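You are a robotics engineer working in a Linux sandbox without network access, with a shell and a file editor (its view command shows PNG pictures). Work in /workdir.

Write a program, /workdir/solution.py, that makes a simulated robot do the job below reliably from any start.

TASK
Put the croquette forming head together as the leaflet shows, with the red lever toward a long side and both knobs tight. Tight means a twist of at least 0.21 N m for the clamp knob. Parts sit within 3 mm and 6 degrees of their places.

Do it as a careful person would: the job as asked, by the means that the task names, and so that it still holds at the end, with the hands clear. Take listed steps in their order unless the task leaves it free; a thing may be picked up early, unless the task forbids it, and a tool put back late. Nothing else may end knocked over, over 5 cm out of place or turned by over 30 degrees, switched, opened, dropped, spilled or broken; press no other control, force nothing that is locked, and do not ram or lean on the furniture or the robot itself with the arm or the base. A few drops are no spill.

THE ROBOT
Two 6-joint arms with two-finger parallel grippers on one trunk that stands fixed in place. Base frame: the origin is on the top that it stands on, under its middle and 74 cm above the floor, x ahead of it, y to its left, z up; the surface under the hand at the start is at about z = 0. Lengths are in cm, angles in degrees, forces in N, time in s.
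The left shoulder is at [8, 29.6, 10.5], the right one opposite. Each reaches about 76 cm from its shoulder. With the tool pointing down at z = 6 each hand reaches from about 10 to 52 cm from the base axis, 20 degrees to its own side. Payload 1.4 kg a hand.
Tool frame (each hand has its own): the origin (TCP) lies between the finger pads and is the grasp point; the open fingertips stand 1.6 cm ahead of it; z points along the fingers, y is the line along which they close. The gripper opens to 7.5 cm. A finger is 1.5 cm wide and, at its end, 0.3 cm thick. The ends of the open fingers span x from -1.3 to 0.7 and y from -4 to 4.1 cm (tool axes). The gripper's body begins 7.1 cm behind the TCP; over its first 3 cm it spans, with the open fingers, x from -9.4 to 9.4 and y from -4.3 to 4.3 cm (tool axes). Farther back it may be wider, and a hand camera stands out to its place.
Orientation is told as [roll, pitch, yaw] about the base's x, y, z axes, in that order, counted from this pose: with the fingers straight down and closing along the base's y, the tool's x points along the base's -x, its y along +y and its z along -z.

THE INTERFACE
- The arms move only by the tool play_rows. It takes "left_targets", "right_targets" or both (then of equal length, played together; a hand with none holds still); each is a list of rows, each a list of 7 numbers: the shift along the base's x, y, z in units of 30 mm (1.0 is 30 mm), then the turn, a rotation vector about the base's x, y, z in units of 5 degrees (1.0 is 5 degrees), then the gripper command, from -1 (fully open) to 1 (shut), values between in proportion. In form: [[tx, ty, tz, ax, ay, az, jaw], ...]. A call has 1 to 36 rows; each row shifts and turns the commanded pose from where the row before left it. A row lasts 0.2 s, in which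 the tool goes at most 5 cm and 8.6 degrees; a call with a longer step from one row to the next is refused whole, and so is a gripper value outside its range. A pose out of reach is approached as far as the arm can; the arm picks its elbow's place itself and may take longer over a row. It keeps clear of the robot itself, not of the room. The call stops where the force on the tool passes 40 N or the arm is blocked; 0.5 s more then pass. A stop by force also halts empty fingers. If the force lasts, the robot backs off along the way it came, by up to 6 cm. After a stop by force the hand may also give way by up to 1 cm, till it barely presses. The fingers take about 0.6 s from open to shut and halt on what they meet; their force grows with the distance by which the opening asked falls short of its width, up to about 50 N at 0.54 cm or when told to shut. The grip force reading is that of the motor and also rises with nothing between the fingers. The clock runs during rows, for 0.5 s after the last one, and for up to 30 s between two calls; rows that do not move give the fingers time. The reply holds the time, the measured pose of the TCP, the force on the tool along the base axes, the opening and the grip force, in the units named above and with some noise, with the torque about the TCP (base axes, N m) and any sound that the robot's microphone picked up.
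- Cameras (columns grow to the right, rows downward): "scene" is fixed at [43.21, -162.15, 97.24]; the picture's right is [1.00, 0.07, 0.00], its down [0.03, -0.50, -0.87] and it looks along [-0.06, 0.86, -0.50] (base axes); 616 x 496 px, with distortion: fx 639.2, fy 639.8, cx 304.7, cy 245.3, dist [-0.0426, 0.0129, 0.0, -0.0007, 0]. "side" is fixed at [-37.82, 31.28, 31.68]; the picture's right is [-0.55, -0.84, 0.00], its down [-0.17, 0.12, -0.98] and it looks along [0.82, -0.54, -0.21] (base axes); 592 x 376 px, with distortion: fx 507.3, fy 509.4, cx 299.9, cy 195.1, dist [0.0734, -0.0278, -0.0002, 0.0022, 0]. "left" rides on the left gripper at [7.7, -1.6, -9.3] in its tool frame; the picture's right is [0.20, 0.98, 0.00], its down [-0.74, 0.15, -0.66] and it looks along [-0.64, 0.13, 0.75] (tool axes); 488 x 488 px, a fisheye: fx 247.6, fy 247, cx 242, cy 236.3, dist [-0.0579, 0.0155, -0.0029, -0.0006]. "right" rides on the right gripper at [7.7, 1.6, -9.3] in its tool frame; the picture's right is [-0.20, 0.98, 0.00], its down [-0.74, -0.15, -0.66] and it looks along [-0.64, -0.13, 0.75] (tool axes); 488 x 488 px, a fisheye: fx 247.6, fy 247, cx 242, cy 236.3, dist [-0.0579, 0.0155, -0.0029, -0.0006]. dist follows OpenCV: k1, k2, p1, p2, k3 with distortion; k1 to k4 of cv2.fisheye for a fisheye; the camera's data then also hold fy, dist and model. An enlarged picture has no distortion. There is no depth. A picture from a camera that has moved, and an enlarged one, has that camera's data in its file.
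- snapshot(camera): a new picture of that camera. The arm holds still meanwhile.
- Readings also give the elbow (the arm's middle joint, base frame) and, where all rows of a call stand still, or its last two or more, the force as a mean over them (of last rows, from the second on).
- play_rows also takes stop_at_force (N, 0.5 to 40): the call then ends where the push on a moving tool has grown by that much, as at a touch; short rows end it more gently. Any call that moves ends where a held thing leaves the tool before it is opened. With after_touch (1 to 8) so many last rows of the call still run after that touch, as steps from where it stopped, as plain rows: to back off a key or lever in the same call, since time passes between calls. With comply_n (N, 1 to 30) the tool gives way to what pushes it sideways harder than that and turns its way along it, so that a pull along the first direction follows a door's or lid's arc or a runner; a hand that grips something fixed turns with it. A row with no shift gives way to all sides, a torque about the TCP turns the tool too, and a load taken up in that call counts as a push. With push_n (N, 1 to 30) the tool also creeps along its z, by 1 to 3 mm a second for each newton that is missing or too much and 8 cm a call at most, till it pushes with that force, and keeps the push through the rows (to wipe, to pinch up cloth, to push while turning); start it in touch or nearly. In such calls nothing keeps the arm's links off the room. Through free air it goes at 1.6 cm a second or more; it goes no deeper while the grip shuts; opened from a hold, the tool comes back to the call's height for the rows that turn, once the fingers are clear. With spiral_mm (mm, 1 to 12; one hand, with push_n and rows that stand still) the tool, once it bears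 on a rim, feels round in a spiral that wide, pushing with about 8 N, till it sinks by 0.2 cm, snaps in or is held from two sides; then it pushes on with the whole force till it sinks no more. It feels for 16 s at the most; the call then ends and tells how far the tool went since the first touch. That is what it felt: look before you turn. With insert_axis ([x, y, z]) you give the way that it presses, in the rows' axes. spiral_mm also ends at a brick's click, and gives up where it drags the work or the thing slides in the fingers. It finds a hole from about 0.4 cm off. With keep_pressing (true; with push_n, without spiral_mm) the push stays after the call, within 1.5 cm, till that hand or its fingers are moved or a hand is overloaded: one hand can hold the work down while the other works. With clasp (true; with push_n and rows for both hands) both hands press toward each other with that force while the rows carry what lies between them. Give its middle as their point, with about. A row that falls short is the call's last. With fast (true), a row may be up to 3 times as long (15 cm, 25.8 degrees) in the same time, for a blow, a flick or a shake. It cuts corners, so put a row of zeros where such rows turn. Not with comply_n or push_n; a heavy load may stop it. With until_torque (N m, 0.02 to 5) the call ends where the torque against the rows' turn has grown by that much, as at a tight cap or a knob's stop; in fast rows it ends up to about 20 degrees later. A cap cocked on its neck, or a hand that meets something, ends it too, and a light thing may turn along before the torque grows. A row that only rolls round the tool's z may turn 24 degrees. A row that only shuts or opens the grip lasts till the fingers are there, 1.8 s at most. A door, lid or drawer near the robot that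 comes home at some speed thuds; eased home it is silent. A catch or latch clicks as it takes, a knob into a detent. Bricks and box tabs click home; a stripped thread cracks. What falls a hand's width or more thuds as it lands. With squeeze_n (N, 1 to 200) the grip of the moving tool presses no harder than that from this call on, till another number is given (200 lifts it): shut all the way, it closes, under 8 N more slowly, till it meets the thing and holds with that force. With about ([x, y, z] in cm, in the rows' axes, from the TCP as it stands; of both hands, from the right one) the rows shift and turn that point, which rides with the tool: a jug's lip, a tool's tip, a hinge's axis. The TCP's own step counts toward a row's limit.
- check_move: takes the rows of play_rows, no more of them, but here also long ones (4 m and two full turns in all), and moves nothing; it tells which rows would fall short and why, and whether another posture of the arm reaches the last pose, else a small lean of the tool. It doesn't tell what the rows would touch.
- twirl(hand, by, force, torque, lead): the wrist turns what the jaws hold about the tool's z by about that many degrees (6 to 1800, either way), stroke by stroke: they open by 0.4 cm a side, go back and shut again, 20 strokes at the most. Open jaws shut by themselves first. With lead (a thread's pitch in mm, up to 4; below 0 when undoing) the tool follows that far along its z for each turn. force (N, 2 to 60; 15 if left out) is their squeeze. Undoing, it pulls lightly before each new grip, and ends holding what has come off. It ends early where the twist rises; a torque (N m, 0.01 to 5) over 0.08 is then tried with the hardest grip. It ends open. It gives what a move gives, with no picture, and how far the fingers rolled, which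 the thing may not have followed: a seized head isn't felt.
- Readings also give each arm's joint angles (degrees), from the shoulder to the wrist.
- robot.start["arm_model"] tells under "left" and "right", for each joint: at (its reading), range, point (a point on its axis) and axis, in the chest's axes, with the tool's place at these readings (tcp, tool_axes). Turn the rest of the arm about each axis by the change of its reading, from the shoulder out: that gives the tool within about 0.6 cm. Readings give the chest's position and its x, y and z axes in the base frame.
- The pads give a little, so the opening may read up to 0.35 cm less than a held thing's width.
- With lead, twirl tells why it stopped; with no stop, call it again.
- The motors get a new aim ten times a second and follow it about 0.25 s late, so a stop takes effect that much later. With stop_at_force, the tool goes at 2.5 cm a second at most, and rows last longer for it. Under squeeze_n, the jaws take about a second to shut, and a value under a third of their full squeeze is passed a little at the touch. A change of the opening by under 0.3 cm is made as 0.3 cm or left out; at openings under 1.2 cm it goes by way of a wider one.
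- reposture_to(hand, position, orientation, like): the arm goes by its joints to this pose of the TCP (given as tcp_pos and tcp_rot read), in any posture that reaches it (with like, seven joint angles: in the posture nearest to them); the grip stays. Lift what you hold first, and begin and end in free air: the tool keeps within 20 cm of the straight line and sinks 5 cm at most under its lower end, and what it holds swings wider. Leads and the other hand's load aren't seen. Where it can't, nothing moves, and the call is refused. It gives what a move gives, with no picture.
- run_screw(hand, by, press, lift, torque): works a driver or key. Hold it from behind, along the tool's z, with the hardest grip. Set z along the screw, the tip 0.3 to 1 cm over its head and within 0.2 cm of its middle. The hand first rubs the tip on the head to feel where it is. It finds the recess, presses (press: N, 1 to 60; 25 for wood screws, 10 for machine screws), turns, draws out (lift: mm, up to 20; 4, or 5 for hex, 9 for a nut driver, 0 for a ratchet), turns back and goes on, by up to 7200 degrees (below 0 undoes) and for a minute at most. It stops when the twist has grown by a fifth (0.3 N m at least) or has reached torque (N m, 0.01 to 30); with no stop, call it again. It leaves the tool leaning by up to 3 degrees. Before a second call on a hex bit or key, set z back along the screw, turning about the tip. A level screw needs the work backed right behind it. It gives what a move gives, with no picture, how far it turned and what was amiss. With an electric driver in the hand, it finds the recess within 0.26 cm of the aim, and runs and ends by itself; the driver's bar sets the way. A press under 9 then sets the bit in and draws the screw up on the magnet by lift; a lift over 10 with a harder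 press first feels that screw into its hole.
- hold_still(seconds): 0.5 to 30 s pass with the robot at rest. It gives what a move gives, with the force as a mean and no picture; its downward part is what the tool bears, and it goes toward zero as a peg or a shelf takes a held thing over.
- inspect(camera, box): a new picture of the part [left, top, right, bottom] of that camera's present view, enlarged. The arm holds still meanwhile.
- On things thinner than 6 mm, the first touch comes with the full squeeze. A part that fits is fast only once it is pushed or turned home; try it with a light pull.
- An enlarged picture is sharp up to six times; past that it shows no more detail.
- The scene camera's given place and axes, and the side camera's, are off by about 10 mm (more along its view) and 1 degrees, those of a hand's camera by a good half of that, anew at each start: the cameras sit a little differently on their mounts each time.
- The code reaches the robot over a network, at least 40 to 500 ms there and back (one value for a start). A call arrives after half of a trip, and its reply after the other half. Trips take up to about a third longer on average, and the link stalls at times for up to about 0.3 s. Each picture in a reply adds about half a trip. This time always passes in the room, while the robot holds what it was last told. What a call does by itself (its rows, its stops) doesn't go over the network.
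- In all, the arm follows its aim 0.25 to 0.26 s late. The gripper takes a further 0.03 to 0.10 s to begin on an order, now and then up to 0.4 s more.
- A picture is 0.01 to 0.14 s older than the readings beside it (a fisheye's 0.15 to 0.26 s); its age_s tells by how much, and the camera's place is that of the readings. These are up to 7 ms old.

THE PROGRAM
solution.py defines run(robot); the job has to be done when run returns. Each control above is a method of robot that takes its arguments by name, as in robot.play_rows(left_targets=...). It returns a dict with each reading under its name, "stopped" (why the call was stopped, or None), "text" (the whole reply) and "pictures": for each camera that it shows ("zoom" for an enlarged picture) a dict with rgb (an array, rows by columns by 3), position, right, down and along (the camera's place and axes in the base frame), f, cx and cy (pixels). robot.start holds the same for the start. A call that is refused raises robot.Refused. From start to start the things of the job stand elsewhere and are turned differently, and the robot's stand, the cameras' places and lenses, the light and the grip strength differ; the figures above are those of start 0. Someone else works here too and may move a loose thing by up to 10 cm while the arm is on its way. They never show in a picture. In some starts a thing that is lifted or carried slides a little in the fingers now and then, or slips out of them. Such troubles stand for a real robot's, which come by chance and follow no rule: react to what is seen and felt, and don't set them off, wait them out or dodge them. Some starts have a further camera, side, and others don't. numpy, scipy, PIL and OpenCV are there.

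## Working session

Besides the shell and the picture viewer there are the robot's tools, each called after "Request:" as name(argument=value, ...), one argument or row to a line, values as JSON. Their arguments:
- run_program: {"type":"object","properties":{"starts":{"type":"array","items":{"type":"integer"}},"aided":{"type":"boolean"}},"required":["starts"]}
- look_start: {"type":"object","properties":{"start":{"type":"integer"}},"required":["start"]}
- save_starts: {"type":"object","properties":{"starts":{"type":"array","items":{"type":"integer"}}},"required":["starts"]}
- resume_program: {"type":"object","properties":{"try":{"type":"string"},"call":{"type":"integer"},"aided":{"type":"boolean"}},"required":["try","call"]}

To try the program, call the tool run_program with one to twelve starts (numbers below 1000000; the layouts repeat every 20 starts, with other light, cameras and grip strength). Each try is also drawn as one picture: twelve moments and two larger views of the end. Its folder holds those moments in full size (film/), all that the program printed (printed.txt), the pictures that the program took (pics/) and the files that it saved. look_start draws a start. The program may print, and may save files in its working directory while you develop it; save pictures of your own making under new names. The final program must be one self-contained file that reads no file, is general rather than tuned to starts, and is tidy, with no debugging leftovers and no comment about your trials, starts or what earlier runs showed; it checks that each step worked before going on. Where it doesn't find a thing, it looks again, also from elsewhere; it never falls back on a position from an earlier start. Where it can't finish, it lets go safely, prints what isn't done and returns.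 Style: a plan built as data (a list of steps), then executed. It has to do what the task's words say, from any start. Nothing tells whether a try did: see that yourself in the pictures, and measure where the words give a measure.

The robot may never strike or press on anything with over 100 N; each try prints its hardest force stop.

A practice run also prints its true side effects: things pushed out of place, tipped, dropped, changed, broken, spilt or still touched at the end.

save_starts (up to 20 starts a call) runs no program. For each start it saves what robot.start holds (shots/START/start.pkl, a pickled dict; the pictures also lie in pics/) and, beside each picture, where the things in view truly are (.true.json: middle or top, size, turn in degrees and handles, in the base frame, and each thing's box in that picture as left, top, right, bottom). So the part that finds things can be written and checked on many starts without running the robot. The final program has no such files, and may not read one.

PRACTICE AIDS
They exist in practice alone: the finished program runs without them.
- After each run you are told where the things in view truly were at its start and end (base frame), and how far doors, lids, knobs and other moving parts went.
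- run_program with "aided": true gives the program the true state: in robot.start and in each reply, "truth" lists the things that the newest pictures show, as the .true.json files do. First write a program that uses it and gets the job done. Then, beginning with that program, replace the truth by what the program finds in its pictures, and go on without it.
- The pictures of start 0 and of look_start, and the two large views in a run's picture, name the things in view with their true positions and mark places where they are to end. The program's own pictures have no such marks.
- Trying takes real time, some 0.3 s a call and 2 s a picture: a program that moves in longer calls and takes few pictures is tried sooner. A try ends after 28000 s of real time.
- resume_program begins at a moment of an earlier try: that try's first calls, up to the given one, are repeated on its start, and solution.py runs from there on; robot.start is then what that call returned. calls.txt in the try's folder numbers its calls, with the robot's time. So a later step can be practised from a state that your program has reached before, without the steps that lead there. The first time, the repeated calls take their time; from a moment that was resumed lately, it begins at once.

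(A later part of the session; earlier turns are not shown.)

```bash
cd /workdir && cat src/arm.py src/kin.py
```

```text
# ---------------------------------------------------------------- the arm

class Trouble(Exception):
    """A step did not go as it should."""


class Halted(Trouble):
    """The robot ended a move early."""


class Unreachable(Trouble):
    """The arm cannot get to a pose."""

    def __init__(self):
        super().__init__("a pose is out of reach")


class Relief:
    """The height of whatever stands on the table, cell by cell."""

    CELL, CORNER, SIZE = 0.25, np.array([-30.0, -90.0]), (580, 520)

    def __init__(self, bodies, floor=0.0):
        self.heights, self.grown = np.full(self.SIZE, floor, np.float32), {}
        tiers = [apply(T, np.c_[outline, np.full(len(outline), z)])
                 for shape, T in bodies for slab in shape.slabs for z, outline in slab.tiers()]
        tiers = [(points[:, 2].max(), points) for points in tiers]
        for points in (apply(T, shape.points) for shape, T in bodies if has_fallen(T)):
            tiers.append((points[:, 2].max(), points[ConvexHull(points[:, :2]).vertices]))
        for height, outline in sorted(tiers, key=lambda tier: tier[0]):
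            cells = np.round((outline[:, :2] - self.CORNER) / self.CELL * 16).astype(np.int32)
            cv2.fillPoly(self.heights, [cells], max(float(height), floor), shift=4)

    def under(self, P, margin):
        """The greatest height within the margin around each point."""
        if margin not in self.grown:
            size = 2 * round(margin / self.CELL) + 1
            self.grown[margin] = cv2.dilate(self.heights, cv2.getStructuringElement(cv2.MORPH_ELLIPSE, (size, size)))
        ij = np.clip(((P[:, :2] - self.CORNER) / self.CELL + 0.5).astype(int), 0, np.array(self.SIZE[::-1]) - 1)
        return self.grown[margin][ij[:, 1], ij[:, 0]]

    def clearance(self, P, margin):
        return float((P[:, 2] - self.under(P, margin)).min())


def read_pose(reply, side):
    turned = Rotation.from_euler("xyz", reply[side + "_tcp_rot"], degrees=True).as_matrix()
    return pose(turned @ DOWN_AXES, reply[side + "_tcp_pos"])


def rows_along(poses, jaw):
    return [[*map(float, np.r_[(B[:3, 3] - A[:3, 3]) / 3, np.degrees(turn_of(B[:3, :3] @ A[:3, :3].T)) / 5, jaw])]
            for A, B in zip(poses[:-1], poses[1:])]


def between(A, B, t):
    return pose(turn(t * turn_of(B[:3, :3] @ A[:3, :3].T)) @ A[:3, :3], A[:3, 3] + t * (B[:3, 3] - A[:3, 3]))


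def paced(poses, speed):
    """The path through the poses as one pose per row, eased at both ends; speed is in cm per row."""
    steps = [max(np.linalg.norm(B[:3, 3] - A[:3, 3]) / speed, np.linalg.norm(gap(A, B)[3:]) / np.radians(7.0))
             for A, B in zip(poses[:-1], poses[1:])]
    ends = np.r_[0, np.cumsum(steps)]
    if ends[-1] < 1e-6:
        return poses[-1:]
    n = int(np.ceil(ends[-1] + 1.2))
    shares = np.minimum(1.0, 0.4 * np.minimum(np.arange(n) + 1, n - np.arange(n)))
    places = np.interp(np.cumsum(shares) / shares.sum() * ends[-1], ends, np.arange(len(ends)))
    legs = np.minimum(places.astype(int), len(poses) - 2)
    return [between(poses[i], poses[i + 1], at - i) for i, at in zip(legs, places)]


class Arm:
    """The right arm with its camera.

    Poses are the readings as corrected by the joints' offsets. They fit the pictures, but all lie beside the base
    frame by the same small shift, which matters only for how far the arm reaches.
    """

    SHAKE = np.radians([1.0, 1.0, -1.0, 1.0, 1.0, 1.0])
    HEADROOM, ELBOWROOM, EASY_ELBOW = 3.2, 2.0, 44.0

    def __init__(self, robot):
        self.robot, self.reply = robot, robot.start
        self.chain = Chain(robot.start, "right")
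        self.aim = self.read()
        self.lens = View(robot.start["pictures"]["right"])
        self.given_mount = inv(self.aim) @ self.lens.read
        self.mount, self.offsets, self.shift = self.given_mount, np.zeros(6), np.zeros(3)
        self.asked = FULL_OPENING
        self.stands = Relief([(stands_shape(self.chain.base), np.eye(4))])

    def read(self):
        return read_pose(self.reply, "right")

    def true(self, read):
        return self.chain.forward(self.chain.inverse(read) + self.offsets)

    def tool(self):
        return self.true(self.read())

    def goal(self):
        return self.true(self.aim)

    def opening(self):
        return self.reply["right_grip_width"]

    def joints(self, T):
        return self.chain.inverse(T) - self.offsets

    def postures(self, T):
        """The joints' angles at T, as they read and as they are."""
        return np.array([self.joints(T), self.chain.inverse(pose(p=self.shift) @ T)])

    def margin(self, T):
        return self.chain.margins(self.postures(T)).min()

    def reaches(self, T):
        """Whether the arm gets to T, however the hand may have to roll."""
        return self.chain.margins(self.postures(T))[:, :5].min() > 1.5

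    def stretch(self, T):
        """Degrees by which the elbow is too straight; there the joints' friction reads as a great force."""
        return max(0.0, self.EASY_ELBOW - np.degrees(self.postures(T)[:, 2].min()))

    def polar(self, p):
        """Azimuth and distance of a point from the arm's base."""
        x, y = p[:2] - self.chain.base[:2]
        return np.degrees(np.arctan2(y, x)), np.hypot(x, y)

    def station(self, azimuth, radius, z, lean=0.0, spin=0.0):
        T = tool_pose(self.chain.base + np.r_[polar(radius, azimuth), z], azimuth, lean)
        return T @ pose(about_z(-spin))

    def easiest(self, poses):
        """The first of the poses that the arm takes with ease, or else the one that strains it least."""
        strains = []
        for T in poses:
            strains.append((self.stretch(T) if self.reaches(T) else np.inf, T))
            if strains[-1][0] < 4:
                break
        return min(strains, key=lambda strain: strain[0])[1]

    def within_reach(self, T):
        """T, leaned outward as far as it takes to reach it."""
        across = about_z(self.polar(T[:3, 3])[0])[:, 1]
        T = self.easiest(pose(turn(-np.radians(lean) * across) @ T[:3, :3], T[:3, 3]) for lean in range(40))
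        if not self.reaches(T):
            raise Unreachable
        return T

    def above(self, T, rise, sway=0.5):
        """T raised, and drawn in toward the arm's base by up to sway times the rise if that is easier."""
        inward = np.r_[polar(-rise, self.polar(T[:3, 3])[0]), 0]
        return self.easiest(pose(T[:3, :3], T[:3, 3] + rise * UP + share * inward) for share in np.arange(0, sway + 0.01, 0.1))

    def play_joints(self, path, **options):
        if self.chain.margins(path[-1]).min() < -3:
            raise Unreachable
        poses = [self.aim] + [self.chain.forward(q) for q in path]
        rows = rows_along(poses, np.clip(1 - 2 * self.asked / FULL_OPENING, -1, 1))
        for i in range(0, len(rows), 36):
            try:
                self.reply = self.robot.play_rows(right_targets=rows[i:i + 36], **options)
            except self.robot.Refused as refusal:
                raise Trouble(f"a move was refused ({refusal})") from None
            self.aim = poses[min(i + 36, len(rows))]
            if self.reply["stopped"] or "out of reach" in self.reply["text"]:
                self.aim = self.read()
                raise Halted(f"the arm stopped ({self.reply['stopped'] or 'it fell short'})")

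    def play(self, poses, **options):
        self.play_joints([self.joints(T) for T in poses], **options)

    def move(self, T, speed=1.0):
        self.play(paced([self.goal(), T], speed) + [T])

    def grip(self, opening, **options):
        self.asked = opening
        self.play([self.goal()], **options)

    def shake(self, T, size=0.9):
        """Joint angles for a fading shake about T, which takes the friction out of the joints."""
        return [self.joints(T) + self.SHAKE * s * (-1) ** k for k, s in enumerate(np.linspace(size, 0, 10))]

    def settle(self, T, drop=0.0):
        """Come to rest at T, from drop above it."""
        above = self.above(T, drop)
        path = [self.joints(P) for P in paced([self.goal(), above], 1.0)] + self.shake(above)
        self.play_joints(path + [self.joints(P) for P in paced([above, T, T], 0.3) + [T]])
        self.aim = between(self.aim, self.read(), 0.6)

    def lower(self, T):
        """Go down to T in stages, each from where the hand has really got to; gives the height still missing."""
        self.move(raised(T, 0.6), 0.6)
        for _ in range(2):
            short = self.tool()[2, 3] - T[2, 3]
            if short > 0.1:
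                self.move(raised(self.goal(), -min(short, 0.9)), 0.3)
        return self.tool()[2, 3] - T[2, 3]

    def touch_down(self, most):
        """Go down step by step until the hand stays behind its aim, then ease off."""
        top, height = self.goal(), self.tool()[2, 3]
        for depth in np.arange(0.4, most, 0.4):
            self.move(raised(top, -depth), 0.3)
            lag = depth - height + self.tool()[2, 3]
            if lag > 0.6:
                self.move(raised(top, lag - depth - 0.25))
                return

    def lift(self, rise):
        self.move(self.within_reach(self.above(self.goal(), rise)), 0.8)

    def twist(self):
        """The torque (N m) that resists a clockwise turn of the hand."""
        return self.reply["right_ft_torque"][2]

    def route(self, stops, relief, points):
        """Poses along the joints' way through the stops, each high enough to clear everything."""
        poses = []
        for a, b in zip(stops[:-1], stops[1:]):
            n = 2 + int(np.degrees(np.abs((b - a) * [2, 1, 1, 1, 1, 0.7]).max()) / 3)
            poses += [self.chain.forward(q + self.offsets) for q in np.linspace(a, b, n)]
        lifts = np.zeros(len(poses))
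        for _ in range(3):
            lack = np.array([self.HEADROOM - relief.clearance(apply(T, points), self.ELBOWROOM) for T in poses]).clip(0)
            apart = np.abs(np.arange(len(lack)) - np.arange(len(lack))[:, None])
            lack = (lack - 0.4 * (apart - 1).clip(0)).max(1)
            lifts += lack
            if lifts.max() > 15:
                return None
            if lack.max() < 0.1:
                break
            try:
                poses = [self.within_reach(raised(T, lift)) for T, lift in zip(poses, lack)]
            except Unreachable:
                return None
        return poses if all(self.stands.clearance(apply(T, points), 0.0) > 0 for T in poses) else None

    def travel(self, T, relief, opening, load=np.zeros((0, 3))):
        """Go up, set the fingers, go across and down to T; load holds points on what is carried (tool frame)."""
        points = np.vstack([hand_points(round(max(opening, self.opening()), 1)), load])
        a, b = self.joints(self.goal()), self.joints(T)
        hub = self.joints(self.station(20, 28, 12))[:5]
        for stops in ([a, b], [a, np.r_[hub, a[5]], np.r_[hub, b[5]], b]):
            way = self.route(stops, relief, points)
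            if way:
                path = paced([self.goal(), way[0]], 1.5) + way[:1]
                if opening != self.asked:
                    self.play(path)
                    path, self.asked = [], opening
                self.play(path + paced(way, 3.0) + way[-1:] + paced([way[-1], T], 1.5) + [T])
                return
        raise Unreachable

    def look(self, box=None):
        """A picture from the hand's camera: the whole, or the part box enlarged."""
        if box is None:
            view = View(self.robot.snapshot(camera="right")["pictures"]["right"])
        else:
            view = View(self.robot.inspect(camera="right", box=[int(v) for v in box])["pictures"]["zoom"])
        view.joints, view.opening = self.chain.inverse(self.read()), self.opening()
        return self.place_camera(view)

    def look_at(self, points, least=120):
        """An enlarged picture of the points (base frame), as far as they lie well within the lens's circle."""
        uv = self.lens.project(apply(inv(self.tool() @ self.mount), points))
        centre = np.array([self.lens.cx, self.lens.cy])
        inner = np.linalg.norm(uv - centre, axis=1) < 175
        uv = uv[inner] if inner.any() else centre[None]
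        middle, half = (uv.min(0) + uv.max(0)) / 2, max(np.ptp(uv, axis=0).max() + 36, least) / 2
        while np.hypot(*(np.abs(middle - centre) + half)) > 215:
            middle, half = middle + 0.02 * (centre - middle), 0.98 * half
        return self.look(np.r_[middle - half, middle + half])

    def place_camera(self, view):
        view.tool = self.chain.forward(view.joints + self.offsets)
        view.T = view.tool @ self.mount
        view.hidden = [(gripper_shape(view.opening), inv(self.mount))]
        return view

    def calibrate(self, sightings, fingers, plate):
        """Fit the joints' offsets and the camera's mount to sightings of the plate and of the fingers."""
        def weights(fit, floor):
            return np.linalg.cholesky(np.linalg.inv(np.linalg.inv(fit.info + 1e-3 * np.eye(6)) + np.diag(np.square(floor)))).T

        plate_weights = [weights(fit, [0.12, 0.12, 0.12, 0.004, 0.004, 0.004]) for _, fit in sightings]
        finger_weights = [weights(fit, [0.01, 0.01, 0.01, 0.002, 0.002, 0.002]) for fit in fingers]

        def misses(x):
            mount, placed = nudge(self.given_mount, x[6:12]), plate @ flat(*x[12:])
            parts = [x[:6] / np.radians([1, 3, 3, 3, 3, 3]), x[6:9] / 0.5, x[9:12] / 0.01]
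            parts += [W @ gap(fit.X, inv(mount)) for fit, W in zip(fingers, finger_weights)]
            parts += [W @ gap(fit.X, inv(self.chain.forward(q + x[:6]) @ mount) @ placed)
                      for (q, fit), W in zip(sightings, plate_weights)]
            return np.concatenate(parts)

        x = np.zeros(15)
        for loss in ("soft_l1", "cauchy"):
            x = least_squares(misses, x, loss=loss, f_scale=2.0, x_scale="jac").x
        self.offsets, self.mount = x[:6], nudge(self.given_mount, x[6:12])
        over_plate = self.station(*self.polar(plate[:3, 3]), 5)
        self.shift = (over_plate - self.true(over_plate))[:3, 3] * (1, 1, 0)
        return plate @ flat(*x[12:])


def park_left_arm(robot):
    """Swing the left arm out to its own side, where it is in nobody's way."""
    chain = Chain(robot.start, "left")
    start = read_pose(robot.start, "left")
    x, y, _ = start[:3, 3] - chain.base
    way = [start] + [tool_pose(chain.base + np.r_[polar(17, a), 14], a) for a in np.linspace(np.degrees(np.arctan2(y, x)), 90, 12)]
    way.append(tool_pose(chain.base + (0, 32, 15), 90))
    robot.play_rows(left_targets=rows_along([start] + paced(way, 2.5), -1.0))
from collections import Counter, namedtuple
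from contextlib import suppress
from functools import lru_cache
from itertools import groupby, product

import cv2
import numpy as np
from scipy.optimize import least_squares
from scipy.spatial import ConvexHull
from scipy.spatial.transform import Rotation

UP = np.array([0.0, 0.0, 1.0])
DOWN_AXES = np.diag([-1.0, 1.0, -1.0])


def turn(vec):
    """Rotation matrix of a rotation vector (radians)."""
    x, y, z = vec
    a = (x * x + y * y + z * z) ** 0.5
    if a < 1e-12:
        return np.eye(3)
    k = np.array([[0, -z, y], [z, 0, -x], [-y, x, 0]]) / a
    return np.eye(3) + np.sin(a) * k + (1 - np.cos(a)) * k @ k


def turn_of(R):
    return Rotation.from_matrix(R).as_rotvec()


def about_z(deg):
    return turn([0, 0, np.radians(deg)])


def pose(R=None, p=(0, 0, 0)):
    T = np.eye(4)
    if R is not None:
        T[:3, :3] = R
    T[:3, 3] = p
    return T


def flat(x, y, yaw=0.0, z=0.0):
    return pose(about_z(yaw), (x, y, z))


def inv(T):
    return pose(T[:3, :3].T, -T[:3, :3].T @ T[:3, 3])


def apply(T, P):
    return np.asarray(P, float) @ T[:3, :3].T + T[:3, 3]


def nudge(T, d):
    """T shifted by d[:3] and turned by d[3:] in its own frame."""
    return T @ pose(turn(d[3:]), d[:3])


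def gap(A, B):
    """The d for which nudge(A, d) is B."""
    D = inv(A) @ B
    return np.r_[D[:3, 3], turn_of(D[:3, :3])]


def yaw_of(T):
    return np.degrees(np.arctan2(T[1, 0] - T[0, 1], T[0, 0] + T[1, 1]))


def wrap(deg, period=360.0):
    return (deg + period / 2) % period - period / 2


def unit(v):
    v = np.asarray(v, float)
    return v / (np.linalg.norm(v, axis=-1, keepdims=True) + 1e-12)


def nearest_rotation(M):
    u, _, vt = np.linalg.svd(M)
    return u @ vt


def cross(a, b):
    return np.array([a[1] * b[2] - a[2] * b[1], a[2] * b[0] - a[0] * b[2], a[0] * b[1] - a[1] * b[0]])


def angle_about(axis, a, b):
    """The turn about the axis that takes a toward b (radians)."""
    return np.arctan2(axis @ cross(a, b), a @ b - (a @ axis) * (b @ axis))


def raised(T, height, up=UP):
    return pose(T[:3, :3], T[:3, 3] + height * up)


def tilt_of(T):
    return np.degrees(np.arccos(min(1.0, abs(T[2, 2]))))


def tool_pose(p, yaw, lean=0.0):
    """The tool pointing down, turned by yaw, its fingers then swung away from the camera by lean."""
    return pose(about_z(yaw) @ turn([0, -np.radians(lean), 0]) @ DOWN_AXES, p)


class Chain:
    """Forward and inverse kinematics of one arm, in the base frame."""

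    JOINTS = [0, 1, 3, 4, 5, 6]

    def __init__(self, start, side):
        m = start["arm_model"][side]
        chest = np.array(start["chest position"])
        self.zero = np.radians(m["at"])[self.JOINTS]
        self.limits = np.radians(m["range"])[self.JOINTS]
        self.limits[2, 0] = np.radians(22)
        self.points = P = np.array(m["point"])[self.JOINTS] + chest
        self.axes = A = unit(np.array(m["axis"])[self.JOINTS])
        self.tool = pose(nearest_rotation(np.array(m["tool_axes"]).T), m["tcp"] + chest)
        self.wrist = P[5] + A[5] * ((P[4] - P[5]) @ A[5])
        self.base = np.r_[P[0, :2], 0.0]

    def forward(self, q):
        T = self.tool
        for point, axis, angle in zip(self.points[::-1], self.axes[::-1], (q - self.zero)[::-1]):
            R = turn(axis * angle)
            T = pose(R, point - R @ point) @ T
        return T

    def inverse(self, T):
        """The elbow-up joint angles that come nearest to T (limits not applied)."""
        P, A, d = self.points, self.axes, np.zeros(6)
        D = T @ inv(self.tool)
        wrist = apply(D, self.wrist) - P[0]
        d[0] = angle_about(A[0], self.wrist - P[0], wrist)
        back = turn(-d[0] * A[0])
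        R = back @ D[:3, :3]
        pitch = angle_about(A[1], A[5], R @ A[5])
        pitched = turn(pitch * A[1])
        span = P[0] + back @ wrist + pitched @ (P[3] - self.wrist) - P[1]
        upper, fore, span = (v - A[1] * (v @ A[1]) for v in (P[2] - P[1], P[3] - P[2], span))
        bend = (span @ span - upper @ upper - fore @ fore) / (2 * np.sqrt((upper @ upper) * (fore @ fore)))
        d[2] = np.arccos(np.clip(bend, -1, 1)) - angle_about(A[1], upper, fore)
        d[1] = angle_about(A[1], upper + turn(d[2] * A[1]) @ fore, span)
        d[3] = pitch - d[1] - d[2]
        d[4] = angle_about(A[4], A[5], pitched.T @ R @ A[5])
        d[5] = angle_about(A[5], A[4], (pitched @ turn(d[4] * A[4])).T @ R @ A[4])
        return wrap(self.zero + d, 2 * np.pi)

    def margins(self, q):
        """Degrees from each joint to its nearer limit."""
        return np.degrees(np.minimum(q - self.limits[:, 0], self.limits[:, 1] - q))
```

```bash
cd /workdir && cat src/shapes.py
```

```text
# ---------------------------------------------------------------- part models (cm)

def arc(cx, cy, r, a0=0.0, a1=360.0, step=0.1):
    n = max(4, int(abs(np.radians(a1 - a0)) * r / step), int(abs(a1 - a0) / 10))
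    a = np.radians(np.linspace(a0, a1, n + 1))
    return np.c_[cx + r * np.cos(a), cy + r * np.sin(a)]


def resample(loop, step=0.1):
    """Evenly spaced points and unit tangents of a closed outline."""
    loop = np.vstack([loop, loop[:1]])
    seg = np.diff(loop, axis=0)
    length = np.hypot(*seg.T)
    keep = length > 1e-9
    first, seg, length = loop[:-1][keep], seg[keep], length[keep]
    ends = np.cumsum(length)
    n = max(24, int(ends[-1] / step))
    s = (np.arange(n) + 0.5) * ends[-1] / n
    i = np.searchsorted(ends, s)
    along = seg[i] / length[i, None]
    return first[i] + along * (s - ends[i] + length[i])[:, None], along


class Slab:
    """An outline with round holes, extruded from z0 to z1."""

    CELL = 0.04

    def __init__(self, outline, holes, z0, z1):
        self.z0, self.z1, self.holes, self.depth = z0, z1, holes, None
        self.outline = outline
        self.middle = (outline.min(0) + outline.max(0)) / 2
        self.radius = np.hypot(*(outline - self.middle).T).max()

    def tiers(self):
        """Outlines, each with the height that the body has within it."""
        return [(self.z1, self.outline)]

    def inside(self, xy):
        """How deep points lie within the outline (negative outside)."""
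        half = self.radius + 1.0
        if self.depth is None:
            n = int(2 * half / self.CELL) + 1
            mask = np.zeros((n, n), np.uint8)
            cells = lambda p: np.round((p - self.middle + half) / self.CELL * 16).astype(np.int32)
            cv2.fillPoly(mask, [cells(self.outline)], 1, shift=4)
            for hole in self.holes:
                cv2.fillPoly(mask, [cells(arc(*hole))], 0, shift=4)
            self.depth = (cv2.distanceTransform(mask, cv2.DIST_L2, 5) - 1.0
                          - cv2.distanceTransform(1 - mask, cv2.DIST_L2, 5)) * self.CELL
        ij = np.clip(((xy - self.middle + half) / self.CELL + 0.5).astype(int), 0, len(self.depth) - 1)
        return self.depth[ij[..., 1], ij[..., 0]]

    def blocks(self, P, eye, grow):
        """Which sight lines from the points P to the eye pass through the slab."""
        d = eye - P
        dz = np.where(np.abs(d[:, 2]) < 1e-6, 1e-6, d[:, 2])
        ta, tb = (self.z0 - grow - P[:, 2]) / dz, (self.z1 + grow - P[:, 2]) / dz
        o, e = P[:, :2] - self.middle, d[:, :2]
        a, b = (e * e).sum(1) + 1e-9, (o * e).sum(1)
        disc = b * b - a * ((o * o).sum(1) - (self.radius + grow) ** 2)
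        root = np.sqrt(np.maximum(disc, 0))
        t0 = np.maximum(np.maximum(np.minimum(ta, tb), (-b - root) / a), 0)
        t1 = np.minimum(np.minimum(np.maximum(ta, tb), (-b + root) / a), 1)
        hit = (disc > 0) & (t1 > t0)
        i = np.nonzero(hit)[0]
        if len(i):
            t = t0[i, None] + (t1 - t0)[i, None] * np.linspace(0, 1, 9)
            hit[i] = (self.inside(P[i, None, :2] + t[..., None] * e[i, None]) > -grow).any(1)
        return hit


class Solid:
    """The convex hull of some points."""

    def __init__(self, points):
        self.points, self.planes = points, ConvexHull(points).equations

    def tiers(self):
        z = self.points[:, 2]
        chords = np.linspace(self.points[:, None], self.points[None], 60).reshape(-1, 3)
        levels = np.arange(z.min(), z.max() - 0.5, 1.0)
        return [(level + 1.0, cv2.convexHull(chords[chords[:, 2] >= level, :2].astype(np.float32))[:, 0]) for level in levels]

    def blocks(self, P, eye, grow):
        at_point = P @ self.planes[:, :3].T + self.planes[:, 3] - grow
        at_eye = self.planes[:, :3] @ eye + self.planes[:, 3] - grow
        t = at_point / (at_point - at_eye + 1e-9)
        enters = np.where(at_point > 0, np.where(at_eye > 0, 2, t), 0).max(1)
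        return enters < np.where(at_eye > 0, t, 1).min(1)


class Shape:
    """A part as edges to look for in pictures and slabs that hide them."""

    def __init__(self):
        self.points, self.tangents = np.zeros((0, 3)), np.zeros((0, 3))
        self.posts, self.slabs = [], []

    def rim(self, loop, z):
        p, t = resample(loop)
        self.points = np.vstack([self.points, np.c_[p, np.full(len(p), z)]])
        self.tangents = np.vstack([self.tangents, np.c_[t, np.zeros(len(t))]])

    def line(self, corners, step=0.1):
        for a, b in zip(corners[:-1], corners[1:]):
            n = max(1, int(np.linalg.norm(b - a) / step))
            self.points = np.vstack([self.points, a + (b - a) * (np.arange(n)[:, None] + 0.5) / n])
            self.tangents = np.vstack([self.tangents, np.tile(unit(b - a), (n, 1))])
        return self

    def slab(self, outline, holes, z0, z1, corners=()):
        self.slabs.append(Slab(outline, holes, z0, z1))
        for loop in [outline] + [arc(*h) for h in holes]:
            self.rim(loop, z0)
            self.rim(loop, z1)
        self.posts += [(x, y, 0.0, z0, z1) for x, y in corners]
        return self

    def post(self, x, y, r, z0, z1, bevel=0.0, bore=0.0, mouth=0.0, foot=True):
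        """An upright cylinder with a bevelled top and, optionally, a countersunk bore."""
        self.slabs.append(Slab(arc(x, y, r), [(x, y, bore + mouth)] if bore else [], z0, z1 - bevel))
        self.posts.append((x, y, r, z0, z1 - bevel))
        self.rim(arc(x, y, r), z1 - bevel)
        if foot:
            self.rim(arc(x, y, r), z0)
        if bevel:
            self.slabs.append(Slab(arc(x, y, r - bevel / 2), [(x, y, bore + mouth)] if bore else [], z0, z1))
            self.rim(arc(x, y, r - bevel), z1)
        if bore:
            self.rim(arc(x, y, bore + mouth), z1)
        if mouth:
            self.rim(arc(x, y, bore), z1 - mouth)
        return self

    def edges(self, eye):
        """Edge points and tangents, with the posts' outlines as seen from the eye."""
        P, T = [self.points], [self.tangents]
        for x, y, r, z0, z1 in self.posts:
            n = max(3, int((z1 - z0) / 0.1))
            z = z0 + (z1 - z0) * (np.arange(n) + 1.0) / (n + 1)
            reach = np.hypot(eye[0] - x, eye[1] - y)
            if reach < 1.5 * r:
                continue
            toward, spread = np.arctan2(eye[1] - y, eye[0] - x), np.arccos(r / reach)
            for a in (toward + spread, toward - spread)[:2 if r else 1]:
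                P.append(np.c_[np.full(n, x + r * np.cos(a)), np.full(n, y + r * np.sin(a)), z])
                T.append(np.tile(UP, (n, 1)))
        return np.vstack(P), np.vstack(T)

    def blocks(self, P, eye, grow):
        hit = np.zeros(len(P), bool)
        for slab in self.slabs:
            hit |= slab.blocks(P, eye, grow)
        return hit


def polar(r, deg):
    return r * np.cos(np.radians(deg)), r * np.sin(np.radians(deg))


PLATE_TOP, STUD_X, STUD_TOP, PIN_TOP = 1.6, 7.84, 7.28, 2.71
PIN = np.array([4.695, 0.577, 0.0])
PEG = np.array([2.905, 1.112, 0.0])
JAW_TOP, RING_TOP, SLEEVE_TOP, BRIDGE_TOP, KNOB_TOP, NOZZLE_TOP, TUBE_TOP = 1.4, 0.6, 3.2, 1.0, 1.8, 3.4, 4.4
SPIGOT, SHANK, LEVER = 0.9, 3.0, 8.6
JAW_TIP = np.array([0.152, 1.16])
SIXTHS = [about_z(60 * k) for k in range(6)]


def make_shapes():
    corners = [arc(x * 7.91, y * 4.905, 1.58, a, a + 90) for x, y, a in ((1, 1, 0), (-1, 1, 90), (-1, -1, 180), (1, -1, 270))]
    plate = Shape().slab(np.vstack(corners), [(0, 0, 1.56)], 0.48, PLATE_TOP)
    for R in SIXTHS:
        plate.post(*(R @ PIN)[:2], 0.295, PLATE_TOP, PIN_TOP, bevel=0.11)
    for x in (STUD_X, -STUD_X):
        plate.post(x, 0, 0.385, PLATE_TOP, STUD_TOP, bevel=0.06)

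    sector = np.vstack([JAW_TIP, arc(0, 0, 5.802, -19.15, 39.2)])
    jaw = Shape().slab(sector, [(*PIN[:2], 0.375)], 0.02, JAW_TOP - 0.015, corners=sector[[0, 1, -1]])
    jaw.post(*PEG[:2], 0.6, JAW_TOP - 0.015, 3.0, bevel=0.15, foot=False)

    disc = np.vstack([arc(0, 0, 5.585, -77.5, 257.5), arc(0, -8.7, 1.21, 180, 360)])
    ring = Shape().slab(disc, [(0, 0, 1.495)] + [(*(R @ [2.891, 1.112, 0])[:2], 0.755) for R in SIXTHS], 0, RING_TOP)
    ring.post(0, -LEVER, 0.895, RING_TOP, 3.4, bevel=0.2)

    bar = np.vstack([arc(7.8, 0, 1.571, -81, 81), [[0.23, 2.768], [-0.23, 2.768]],
                     arc(-7.8, 0, 1.571, 99, 261), [[-0.23, -2.768], [0.23, -2.768]]])
    bridge = Shape().slab(bar, [(0, 0, 1.576), (7.8, 0, 0.49), (-7.8, 0, 0.49)], 0.03, BRIDGE_TOP - 0.01)

    def on_board(x, up):
        return np.array([x, up * np.sin(np.radians(27.3)), up * np.cos(np.radians(27.3))])

    leaflet = Shape().line([on_board(-21, 29.6), on_board(-21, 0), on_board(21, 0), on_board(21, 29.6)], 0.4)
    for up in (9.6, 18.1, 26.5):
        leaflet.line([on_board(-20, up), on_board(20, up)], 1.0)
    for x in (-10, 0, 10):
        leaflet.line([on_board(x, 1), on_board(x, 26.5)], 1.0)
    leaflet.slabs.append(Solid(np.array([p for x in (-21, 21) for p in (on_board(x, 0), on_board(x, 29.6), (x, 19.3, 0))])))
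    return {
        "leaflet": leaflet, "plate": plate, "jaw": jaw, "ring": ring, "bridge": bridge,
        "sleeve": Shape().post(0, 0, 0.89, 0.03, SLEEVE_TOP - 0.02, bore=0.45, mouth=0.1),
        "knob": Shape().post(0, 0, 1.472, 0.38, KNOB_TOP, bore=0.455).post(0, 0, 1.05, 0, 0.38),
        "nozzle": Shape().post(0, 0, 1.985, SPIGOT + 0.02, NOZZLE_TOP - 0.01, bore=0.855, mouth=0.145).post(0, 0, 1.49, 0.07, SPIGOT + 0.02),
        "tube": Shape().post(0, 0, 1.185, SHANK + 0.01, TUBE_TOP - 0.01, bore=0.505).post(0, 0, 0.8, 0.07, SHANK + 0.01),
    }


SHAPES = make_shapes()

# Cross sections of a finger from its tip up: front z, x and outer y; back z, x and outer y; inner y.
FINGER = np.array([[1.6, 0.5, 0.28, 1.6, -0.53, 0.17, 0.0], [1.27, 0.52, 0.335, 1.0, -1.07, 0.27, -0.02],
                   [-1.16, 0.536, 0.76, -0.63, -2.61, 0.8, 0.05], [-3.2, 0.556, 1.6, -3.17, -4.86, 1.7, 0.21],
                   [-4.6, 0.6, 2.15, -4.1, -7.0, 2.2, 0.3], [-6.0, 0.6, 2.3, -4.6, -9.3, 2.3, 0.35]])
FINGER_TIP, FULL_OPENING = 1.6, 7.5


def box_corners(xs, ys, zs):
    return np.array([(x, y, z) for x in xs for y in ys for z in zs], float)


def stands_shape(base):
    """The robot's own column and the feet of its arms; base is where one arm stands."""
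    stands = Shape().post(0, 0, 5.0, 0, 4.5).post(0, 0, 3.2, 0, 45)
    for y in (base[1], -base[1]):
        foot = box_corners((0.5, 9), (y - 10, y + 10), (0,))[[0, 1, 3, 2], :2]
        stands.post(base[0], y, 5.2, 0, 22).slab(foot, [], 0, 0.6)
    return stands


def finger_corners(opening):
    """Per finger and section: the front inner, front outer, back outer and back inner corner (tool frame)."""
    one = np.array([[(xf, yi, zf), (xf, yf, zf), (xb, yb, zb), (xb, yi, zb)] for zf, xf, yf, zb, xb, yb, yi in FINGER])
    one[..., 1] += opening / 2
    return one, one * [1, -1, 1]


def gripper_shape(opening):
    """The gripper as what it hides from the hand's camera."""
    shape = Shape()
    for finger in finger_corners(opening):
        shape.slabs += [Solid(finger[i:i + 2].reshape(-1, 3)) for i in range(len(FINGER) - 1)]
    shape.slabs.append(Solid(box_corners((-9.3, 1.4), (-6.3, 6.3), (-22, -6.0))))
    return shape


def finger_outline(opening):
    """The edges of the open fingers that stand out against the table."""
    shape = Shape()
    for finger in finger_corners(opening):
        shape.line(np.vstack([finger[3::-1, 1], finger[0, 0], finger[:4, 3]]), 0.04)
    return shape


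def patch(a, b, c, step=0.55):
    """Points that fill the parallelogram with the corner a and its neighbours b and c."""
    a, b, c = (np.asarray(v, float) for v in (a, b, c))
    s, t = (np.linspace(0, 1, 2 + int(np.linalg.norm(v - a) / step)) for v in (b, c))
    return (a + s[:, None, None] * (b - a) + t[:, None] * (c - a)).reshape(-1, 3)


@lru_cache(maxsize=None)
def hand_points(opening):
    """Points on those sides of the fingers, gripper, camera and wrist that could touch things (tool frame)."""
    points = []
    for finger in finger_corners(opening):
        for low, high in zip(finger[:-1], finger[1:]):
            for corners in np.linspace(low, high, 2 + int(np.abs(high - low).max() / 0.45)):
                for a, b in ((0, 1), (1, 2), (2, 3), (3, 0)):
                    points.append(np.linspace(corners[a], corners[b], 2 + int(np.abs(corners[a] - corners[b]).max() / 0.9)))
    half = max(4.4, opening / 2 + 2.6)
    points.append(patch((-9.4, -half, -6.2), (1.4, -half, -6.2), (-9.4, half, -6.2), 0.8))
    points.append(patch((1.4, -half, -6.2), (1.4, -half, -9.0), (1.4, half, -6.2), 0.8))
    camera = [(6.2, -8.9), (9.3, -8.9), (10.1, -10.1), (10.1, -12.5)]
    for (x0, z0), (x1, z1) in zip(camera[:-1], camera[1:]):
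        points.append(patch((x0, -0.6, z0), (x1, -0.6, z1), (x0, 3.8, z0), 0.8))
    for z in (-13.0, -20.0):
        wrist = arc(-4.4, 0, 7.0, step=1.0)
        points.append(np.c_[wrist, np.full(len(wrist), z)])
    return np.vstack(points)
```

```bash
cd /workdir && cat src/see.py src/find.py
```

```text
# ---------------------------------------------------------------- pictures and edge fitting

class View:
    """A picture with its lens; T is where its camera is believed to be."""

    def __init__(self, picture):
        self.rgb = np.ascontiguousarray(picture["rgb"])
        self.f, self.cx, self.cy = picture["f"], picture["cx"], picture["cy"]
        self.fy = picture.get("fy", self.f)
        self.fisheye = picture["dist"] if picture.get("model") == "fisheye" else None
        axes = np.array([picture["right"], picture["down"], picture["along"]]).T
        self.read = pose(nearest_rotation(axes), picture["position"])
        self.T = self.read
        self.image = cv2.GaussianBlur(((self.rgb.astype(np.float32) + 8) / 128) ** GAMMA, (0, 0), 0.7)
        self.hidden, self.field = [], (None, None)

    def project(self, P):
        """Pixels of points given in the camera's frame."""
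        x, y, z = P[..., 0], P[..., 1], P[..., 2]
        if self.fisheye is None:
            s = 1 / np.maximum(z, 1e-3)
        else:
            r = np.hypot(x, y) + 1e-9
            a = np.arctan2(r, z)
            b, k = np.minimum(a, 1.3) ** 2, self.fisheye
            s = a * (1 + b * (k[0] + b * (k[1] + b * (k[2] + b * k[3])))) / r
        return np.stack([self.cx + self.f * s * x, self.cy + self.fy * s * y], -1)

    def shows(self, uv, rim=4):
        h, w = self.rgb.shape[:2]
        ok = (uv[..., 0] > rim) & (uv[..., 1] > rim) & (uv[..., 0] < w - 1 - rim) & (uv[..., 1] < h - 1 - rim)
        if self.fisheye is not None:
            ok &= np.hypot(uv[..., 0] - self.cx, uv[..., 1] - self.cy) < 1.04 * self.f - rim
        return ok

    def clear(self, P, grow=0.12):
        """Which points (camera frame) are in the picture and not behind what the hand brings along."""
        ok = self.shows(self.project(P)) & (P[:, 2] > 0)
        for shape, B in self.hidden:
            back = inv(B)
            ok[ok] = ~shape.blocks(apply(back, P[ok]), back[:3, 3], grow)
        return ok

    def directions(self, blur):
        if self.field[0] != blur:
            self.field = blur, edge_directions(self.image, blur)
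        return self.field[1]

    def sample(self, uv, image=None):
        uv = uv.astype(np.float32)
        return cv2.remap(self.image if image is None else image, uv[..., 0], uv[..., 1],
                         cv2.INTER_LINEAR, borderMode=cv2.BORDER_REPLICATE)


class Edges:
    """The edge points that bodies [(shape, pose in the frame X)] show, X being given in the camera's frame."""

    def __init__(self, view, bodies, X, others=(), most=700):
        P, T = [], []
        for k, (shape, B) in enumerate(bodies):
            p, t = shape.edges(inv(X @ B)[:3, 3])
            P.append(apply(B, p))
            T.append(t @ B[:3, :3].T)
        P, T = np.vstack(P), np.vstack(T)
        index = np.nonzero(view.shows(view.project(apply(X, P))))[0]
        index = index[::1 + len(index) // (6 * most)]
        index = index[view.clear(apply(X, P[index]))]
        berth = 0.12 if view.fisheye is None else 0.4
        blockers = [(s, X @ B, -0.035) for s, B in bodies] + [(s, B, berth) for s, B in others]
        for shape, B, grow in blockers:
            back = inv(B)
            index = index[~shape.blocks(apply(back @ X, P[index]), back[:3, 3], grow)]
        if len(index) > most:
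            index = index[np.linspace(0, len(index) - 1, most).astype(int)]
        self.view, self.P, self.T = view, P[index], T[index]

    def seen(self, X):
        """Pixels, unit normals, and the normal shift per nudge of X."""
        P, T = apply(X, self.P), self.T @ X[:3, :3].T
        uv = self.view.project(P)
        along = unit(self.view.project(P + 0.01 * T) - uv)
        normal = np.c_[-along[:, 1], along[:, 0]]
        m = unit(np.cross(P, T))
        gain = ((self.view.project(P + 0.01 * m) - uv) * normal).sum(1) / 0.01
        m = (m * gain[:, None]) @ X[:3, :3]
        return uv, normal, np.c_[m, np.cross(self.P, m)]

    def peaks(self, uv, normal, reach):
        """Offsets (pixels) and weights of the edges found along each normal."""
        line = uv[:, None] + np.arange(-reach - 2, reach + 3)[None, :, None] * normal[:, None]
        along = np.c_[normal[:, 1], -normal[:, 0]][:, None]
        rows = [self.view.sample(line + s * along) for s in (-1.5, 0, 1.5)]
        mean = sum(rows) / 3
        g = np.linalg.norm(mean[:, 2:] - mean[:, :-2], axis=2) / 2
        a, b, c = g[:, :-2], g[:, 1:-1], g[:, 2:]
        offset = np.arange(-reach, reach + 1) + np.clip(0.5 * (a - c) / np.minimum(a - 2 * b + c, -1e-9), -0.5, 0.5)
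        sideways = np.linalg.norm(rows[2] - rows[0], axis=2)[:, 2:-2] / 3
        strength = np.maximum(b - sideways, 0) * ((b >= a) & (b > c)) / mean[:, 2:-2].mean(2) ** (1 - 0.5 / GAMMA)
        strength *= 64 / GAMMA
        return offset, strength ** 2 / (strength ** 2 + EDGE_LEVEL ** 2)


GAMMA = 2.0
EDGE_LEVEL = 5.0
Fit = namedtuple("Fit", "X info share count")


def fit_edges(view, bodies, X, spread, others=(), reach=10, prior=None):
    """Refine the pose X (in the camera's frame); spread is the prior's standard deviation per nudge."""
    prior = X if prior is None else prior
    spread = np.asarray(spread, float)
    stiff = np.diag(1 / spread ** 2) if spread.ndim == 1 else np.linalg.inv(spread)
    info, share, count = np.zeros((6, 6)), 0.0, 0
    widths = [w for w in (reach / 2.0, reach / 4.0) if w > 1.6] + [1.5, 1.0]
    for stage, width in enumerate(widths):
        if stage in (0, len(widths) - 2):
            edges = Edges(view, bodies, X, others)
        count = len(edges.P)
        if count < 12:
            return Fit(X, np.zeros((6, 6)), 0.0, count)
        uv, normal, J = edges.seen(X)
        offset, strength = edges.peaks(uv, normal, int(2.5 * width + 2))
        d, pull = np.zeros(6), gap(X, prior)
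        for _ in range(6):
            miss = offset - (J @ d)[:, None]
            w = strength * np.exp(-0.5 * (miss / width) ** 2)
            w /= w.sum(1, keepdims=True) + 0.15
            weight = w.sum(1)
            info = (J.T * weight) @ J / (EDGE_NOISE * width) ** 2
            d = np.linalg.solve(info + stiff, J.T @ (w * offset).sum(1) / (EDGE_NOISE * width) ** 2 + stiff @ pull)
        X, share = nudge(X, d), weight.mean()
    return Fit(X, info, share, count)


EDGE_NOISE = 2.0


def best_shift(view, bodies, X, grid, others=(), blur=2.0):
    """Of the poses nudge(X, d) for d in grid, the one whose edges agree best with the picture."""
    edges = Edges(view, bodies, X, others, most=260)
    if len(edges.P) < 12:
        return X, 0.0
    field = view.directions(blur)
    uv, normal, _ = edges.seen(X)
    kind = direction_index(normal)
    P = edges.P + grid[:, None, :3] + np.cross(grid[:, None, 3:], edges.P)
    at = np.round(view.project(apply(X, P))).astype(int)
    h, w = field.shape[1:]
    score = field[kind, np.clip(at[..., 1], 0, h - 1), np.clip(at[..., 0], 0, w - 1)].mean(1)
    return nudge(X, grid[np.argmax(score)]), float(score.max()) / 255


def direction_index(normal):
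    return np.round(np.arctan2(normal[:, 1], normal[:, 0]) / np.pi * 8).astype(int) % 8


def edge_directions(image, blur):
    """For eight directions, how much each pixel lies on an edge with that normal (0 to 255)."""
    image = 128 * image ** (0.5 / GAMMA)
    gx, gy = cv2.Sobel(image, cv2.CV_32F, 1, 0, scale=0.125), cv2.Sobel(image, cv2.CV_32F, 0, 1, scale=0.125)
    xx, xy, yy = (cv2.GaussianBlur((a * b).sum(2), (0, 0), 0.8) for a, b in ((gx, gx), (gx, gy), (gy, gy)))
    power = cv2.magnitude(xx - yy, 2 * xy) + 1e-6
    level, cosine, sine = 255 * power / (power + EDGE_LEVEL ** 2), (xx - yy) / power, 2 * xy / power
    layers, size = np.zeros((8, *level.shape), np.uint8), 2 * int(blur / 2) + 1
    for layer, angle in zip(layers, range(0, 360, 45)):
        x, y = map(float, polar(1, angle))
        along = cv2.dilate(level * np.maximum(x * cosine + y * sine, 0) ** 2, np.ones((size, size)))
        layer[1:-1, 1:-1] = cv2.GaussianBlur(along, (0, 0), blur / 2)[1:-1, 1:-1]
    return layers


def lattice(*spans):
    """All nudges on a grid; each span is (half width, step) or None."""
    axes = [np.arange(-round(s[0] / s[1]), round(s[0] / s[1]) + 1) * s[1] if s else [0.0] for s in spans]
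    return np.stack(np.meshgrid(*axes, indexing="ij"), -1).reshape(-1, 6)


# ---------------------------------------------------------------- finding things on the table

FACES = {"plate": PLATE_TOP, "ring": RING_TOP, "bridge": BRIDGE_TOP, "jaw": JAW_TOP,
         "nozzle": NOZZLE_TOP, "sleeve": SLEEVE_TOP, "knob": KNOB_TOP, "tube": TUBE_TOP}
PERIODS = {"plate": 180, "ring": 360, "bridge": 180, "jaw": 360}
# The parts that can fall over, and by how many degrees they then lean.
FALLEN = {"sleeve": 90, "nozzle": 90, "tube": 82.7}
# How far off a pose may be (cm and radians) before it is fitted.
UNCALIBRATED = np.array([1.5, 1.5, 1.5, 0.08, 0.08, 0.1])
CALIBRATED = np.array([0.5, 0.5, 0.25, 0.012, 0.012, 0.05])
RESTING = np.array([0.6, 0.6, 0.2, 0.008, 0.008, 0.1])


def middle_of(kind):
    """The middle of a part's main body, in its own frame."""
    return np.array([3.5, 0.9, 0.0]) if kind == "jaw" else FACES[kind] / 2 * UP * (kind in FALLEN)


def has_fallen(T):
    return T[2, 2] < 0.5


def heading_of(T):
    return np.degrees(np.arctan2(T[1, 2], T[0, 2])) if has_fallen(T) else yaw_of(T)


def about_middle(kind, T):
    """A part as a body in a level frame at its middle, and that frame's pose."""
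    middle = pose(about_z(heading_of(T)), apply(T, middle_of(kind)))
    return [(SHAPES[kind], inv(middle) @ T)], middle


def resting(kind, x, y, heading, fallen=False):
    """The pose of a part that rests on the table with its middle at x, y."""
    if not fallen:
        return flat(x, y, heading) @ pose(p=-middle_of(kind) * (1, 1, 0))
    T = flat(x, y, heading) @ pose(turn([0, np.radians(FALLEN[kind]), 0])) @ pose(p=-middle_of(kind))
    return raised(T, -apply(T, SHAPES[kind].points)[:, 2].min())


def laid_flat(kind, T):
    return resting(kind, *apply(T, middle_of(kind))[:2], heading_of(T), has_fallen(T))


def plan_of(kind, fallen):
    """The edges by which a resting part is known from above: their points, their tangents and their height."""
    shape, T = SHAPES[kind], resting(kind, 0, 0, 0, fallen)
    points, tangents = shape.edges(np.array([-100.0, 0, 0])) if fallen else (shape.points, shape.tangents)
    level = apply(T, middle_of(kind))[2] if fallen else FACES[kind]
    chosen = np.nonzero(np.abs(apply(T, points)[:, 2] - level) < (0.4 if fallen else 0.03))[0]
    chosen = chosen[np.linspace(0, len(chosen) - 1, 90 if fallen or kind in PERIODS else 48).astype(int)]
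    return apply(T, points[chosen]), tangents[chosen] @ T[:3, :3].T, level


class Overhead:
    """A picture redrawn as the level z would look from straight above."""

    def __init__(self, view, z=1.4, centre=None, half=36.0, cell=0.15, steepest=66):
        self.view, self.z, self.cell, self.eye = view, z, cell, view.T[:3, 3]
        self.corner = (self.eye[:2] if centre is None else centre[:2]) - half
        self.n = 4 * int(half / cell / 2)
        P = self.places(np.stack(np.meshgrid(np.arange(self.n), np.arange(self.n)), -1))
        seen = apply(inv(view.T), P)
        uv = view.project(seen)
        self.image = view.sample(uv)
        clear = view.clear(seen[2::4, 2::4].reshape(-1, 3), 0.2).reshape(self.n // 4, -1)
        self.valid = cv2.resize(clear.astype(np.float32), None, fx=4, fy=4) > 0.9
        self.valid &= unit(self.eye - P)[..., 2] > np.cos(np.radians(steepest))
        self.fields = {}

    def places(self, cells):
        return np.concatenate([self.corner + self.cell * cells, np.full(cells.shape[:-1] + (1,), self.z)], -1)

    def field(self, blur, stride):
        if (blur, stride) not in self.fields:
            self.fields[blur, stride] = (edge_directions(self.image, blur) * self.valid)[:, ::stride, ::stride]
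        return self.fields[blur, stride]

    def matches(self, kind, most, fallen=False, slack=0.0, least=0.3):
        """The likeliest poses of a part that rests on the table, as (score, pose)."""
        points, tangents, level = plan_of(kind, fallen)
        scale = (self.eye[2] - self.z) / (self.eye[2] - level)
        stride = 2 if kind in PERIODS else 1
        field = self.field(2 * stride + round(slack / self.cell), stride)
        yaws = np.arange(0, 360 if fallen else PERIODS.get(kind, 1), 7.5 if fallen or kind == "jaw" else 4)
        pad, n = int(12 * scale / self.cell / stride), field.shape[1]
        field = np.pad(field, ((0, 0), (pad, pad), (pad, pad))).astype(np.uint16)
        best, best_yaw = np.zeros((n, n), np.uint16), np.zeros((n, n))
        for yaw in yaws:
            R = about_z(yaw)
            at = np.round(points @ R.T * scale / self.cell / stride).astype(int) + pad
            normal = tangents @ (about_z(90) @ R).T
            total = np.zeros_like(best)
            for k, (x, y, _) in zip(direction_index(normal), at):
                total += field[k, y:y + n, x:x + n]
            best_yaw[total > best] = yaw
            best = np.maximum(best, total)
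        best = best / (255 * len(points))
        found = []
        while len(found) < most and best.max() > least:
            y, x = np.unravel_index(best.argmax(), best.shape)
            p = self.eye + (self.places(stride * np.array([x, y])) - self.eye) / scale
            found.append((float(best[y, x]), resting(kind, p[0], p[1], best_yaw[y, x], fallen)))
            cv2.circle(best, (int(x), int(y)), int(1.2 / self.cell / stride), 0, -1)
        return found


def fit_part(view, kind, T, spread=RESTING, others=(), reach=6):
    """Refine a part's pose T (base frame) in one picture."""
    bodies, middle = about_middle(kind, T)
    eye = inv(view.T)
    fit = fit_edges(view, bodies, eye @ middle, spread, [(s, eye @ B) for s, B in others], reach)
    return fit._replace(X=view.T @ fit.X @ bodies[0][1])


def seek(view, bodies, T, spread, others, span=1.0, swing=0.06):
    """Fit bodies that are expected within span (cm) and swing (radians) of the pose T (base frame)."""
    eye = inv(view.T)
    others = [(shape, eye @ B) for shape, B in others]
    across = (span, min(span / 10, 0.1))
    grid = lattice(across, across, None, None, None, (swing, 0.02) if swing else None)
    start, _ = best_shift(view, bodies, eye @ T, grid, others, blur=4)
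    fit = fit_edges(view, bodies, start, spread, others, reach=10, prior=eye @ T)
    return fit._replace(X=view.T @ fit.X)


def spot_plate(views, guesses=(), load=()):
    """The pose of the plate, which may bear a load [(shape, seat)], or None if the pictures do not show it."""
    fits = []
    for view in views:
        for T in [*guesses, *(T for _, T in Overhead(view).matches("plate", 2, slack=0.8))]:
            for reach in (14, 6):
                fit = fit_part(view, "plate", T, UNCALIBRATED, [(shape, T @ seat) for shape, seat in load], reach)
                T = fit.X
            fits.append(fit)
    best = max(fits, key=lambda fit: fit.share * min(1.0, fit.count / 500), default=None)
    return laid_flat("plate", best.X) if best and best.share > 0.42 else None


def vote(views, shape, poses, blur):
    """How well the shape's edges agree with all the pictures, for each of the poses."""
    pick = np.linspace(0, len(shape.points) - 1, 110).astype(int)
    ends = np.r_[shape.points[pick], shape.points[pick] + 0.2 * shape.tangents[pick]]
    scores = np.zeros(len(poses))
    for view in views:
        X = inv(view.T) @ poses
        uv = view.project((ends @ X[:, :3, :3].transpose(0, 2, 1) + X[:, None, :3, 3]).astype(np.float32))
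        uv, ahead = uv[:, :len(pick)], uv[:, len(pick):]
        kind = (direction_index((ahead - uv).reshape(-1, 2)).reshape(len(poses), -1) + 4) % 8
        field = view.directions(blur)
        x, y = np.clip(uv + 0.5, 0, len(field[0]) - 1).astype(int).transpose(2, 0, 1)
        scores += ((field[kind, y, x] - field.mean(0, np.float32)[y, x]) * view.shows(uv, 12)).mean(1)
    return scores


def find_leaflet(views, base):
    """The pose of the leaflet, which stands facing the arm's base."""
    shape, rough = SHAPES["leaflet"], []
    offsets = np.array([flat(x, y) for x in np.arange(-36, 37, 2.0) for y in np.arange(36, 76, 1.5)])
    for yaw in np.arange(-110, 11, 3.0):
        poses = flat(base[0], base[1], yaw) @ offsets
        scores = vote(views, shape, poses, 8)
        rough.append((scores.max(), poses[scores.argmax()]))
    around = np.array([flat(d[0], d[1], d[5]) for d in lattice((2.4, 0.4), (1.6, 0.4), None, None, None, (3, 0.75))])
    poses = np.vstack([T @ around for _, T in sorted(rough, key=lambda r: -r[0])[:5]])
    return poses[vote(views, shape, poses, 3).argmax()]
```

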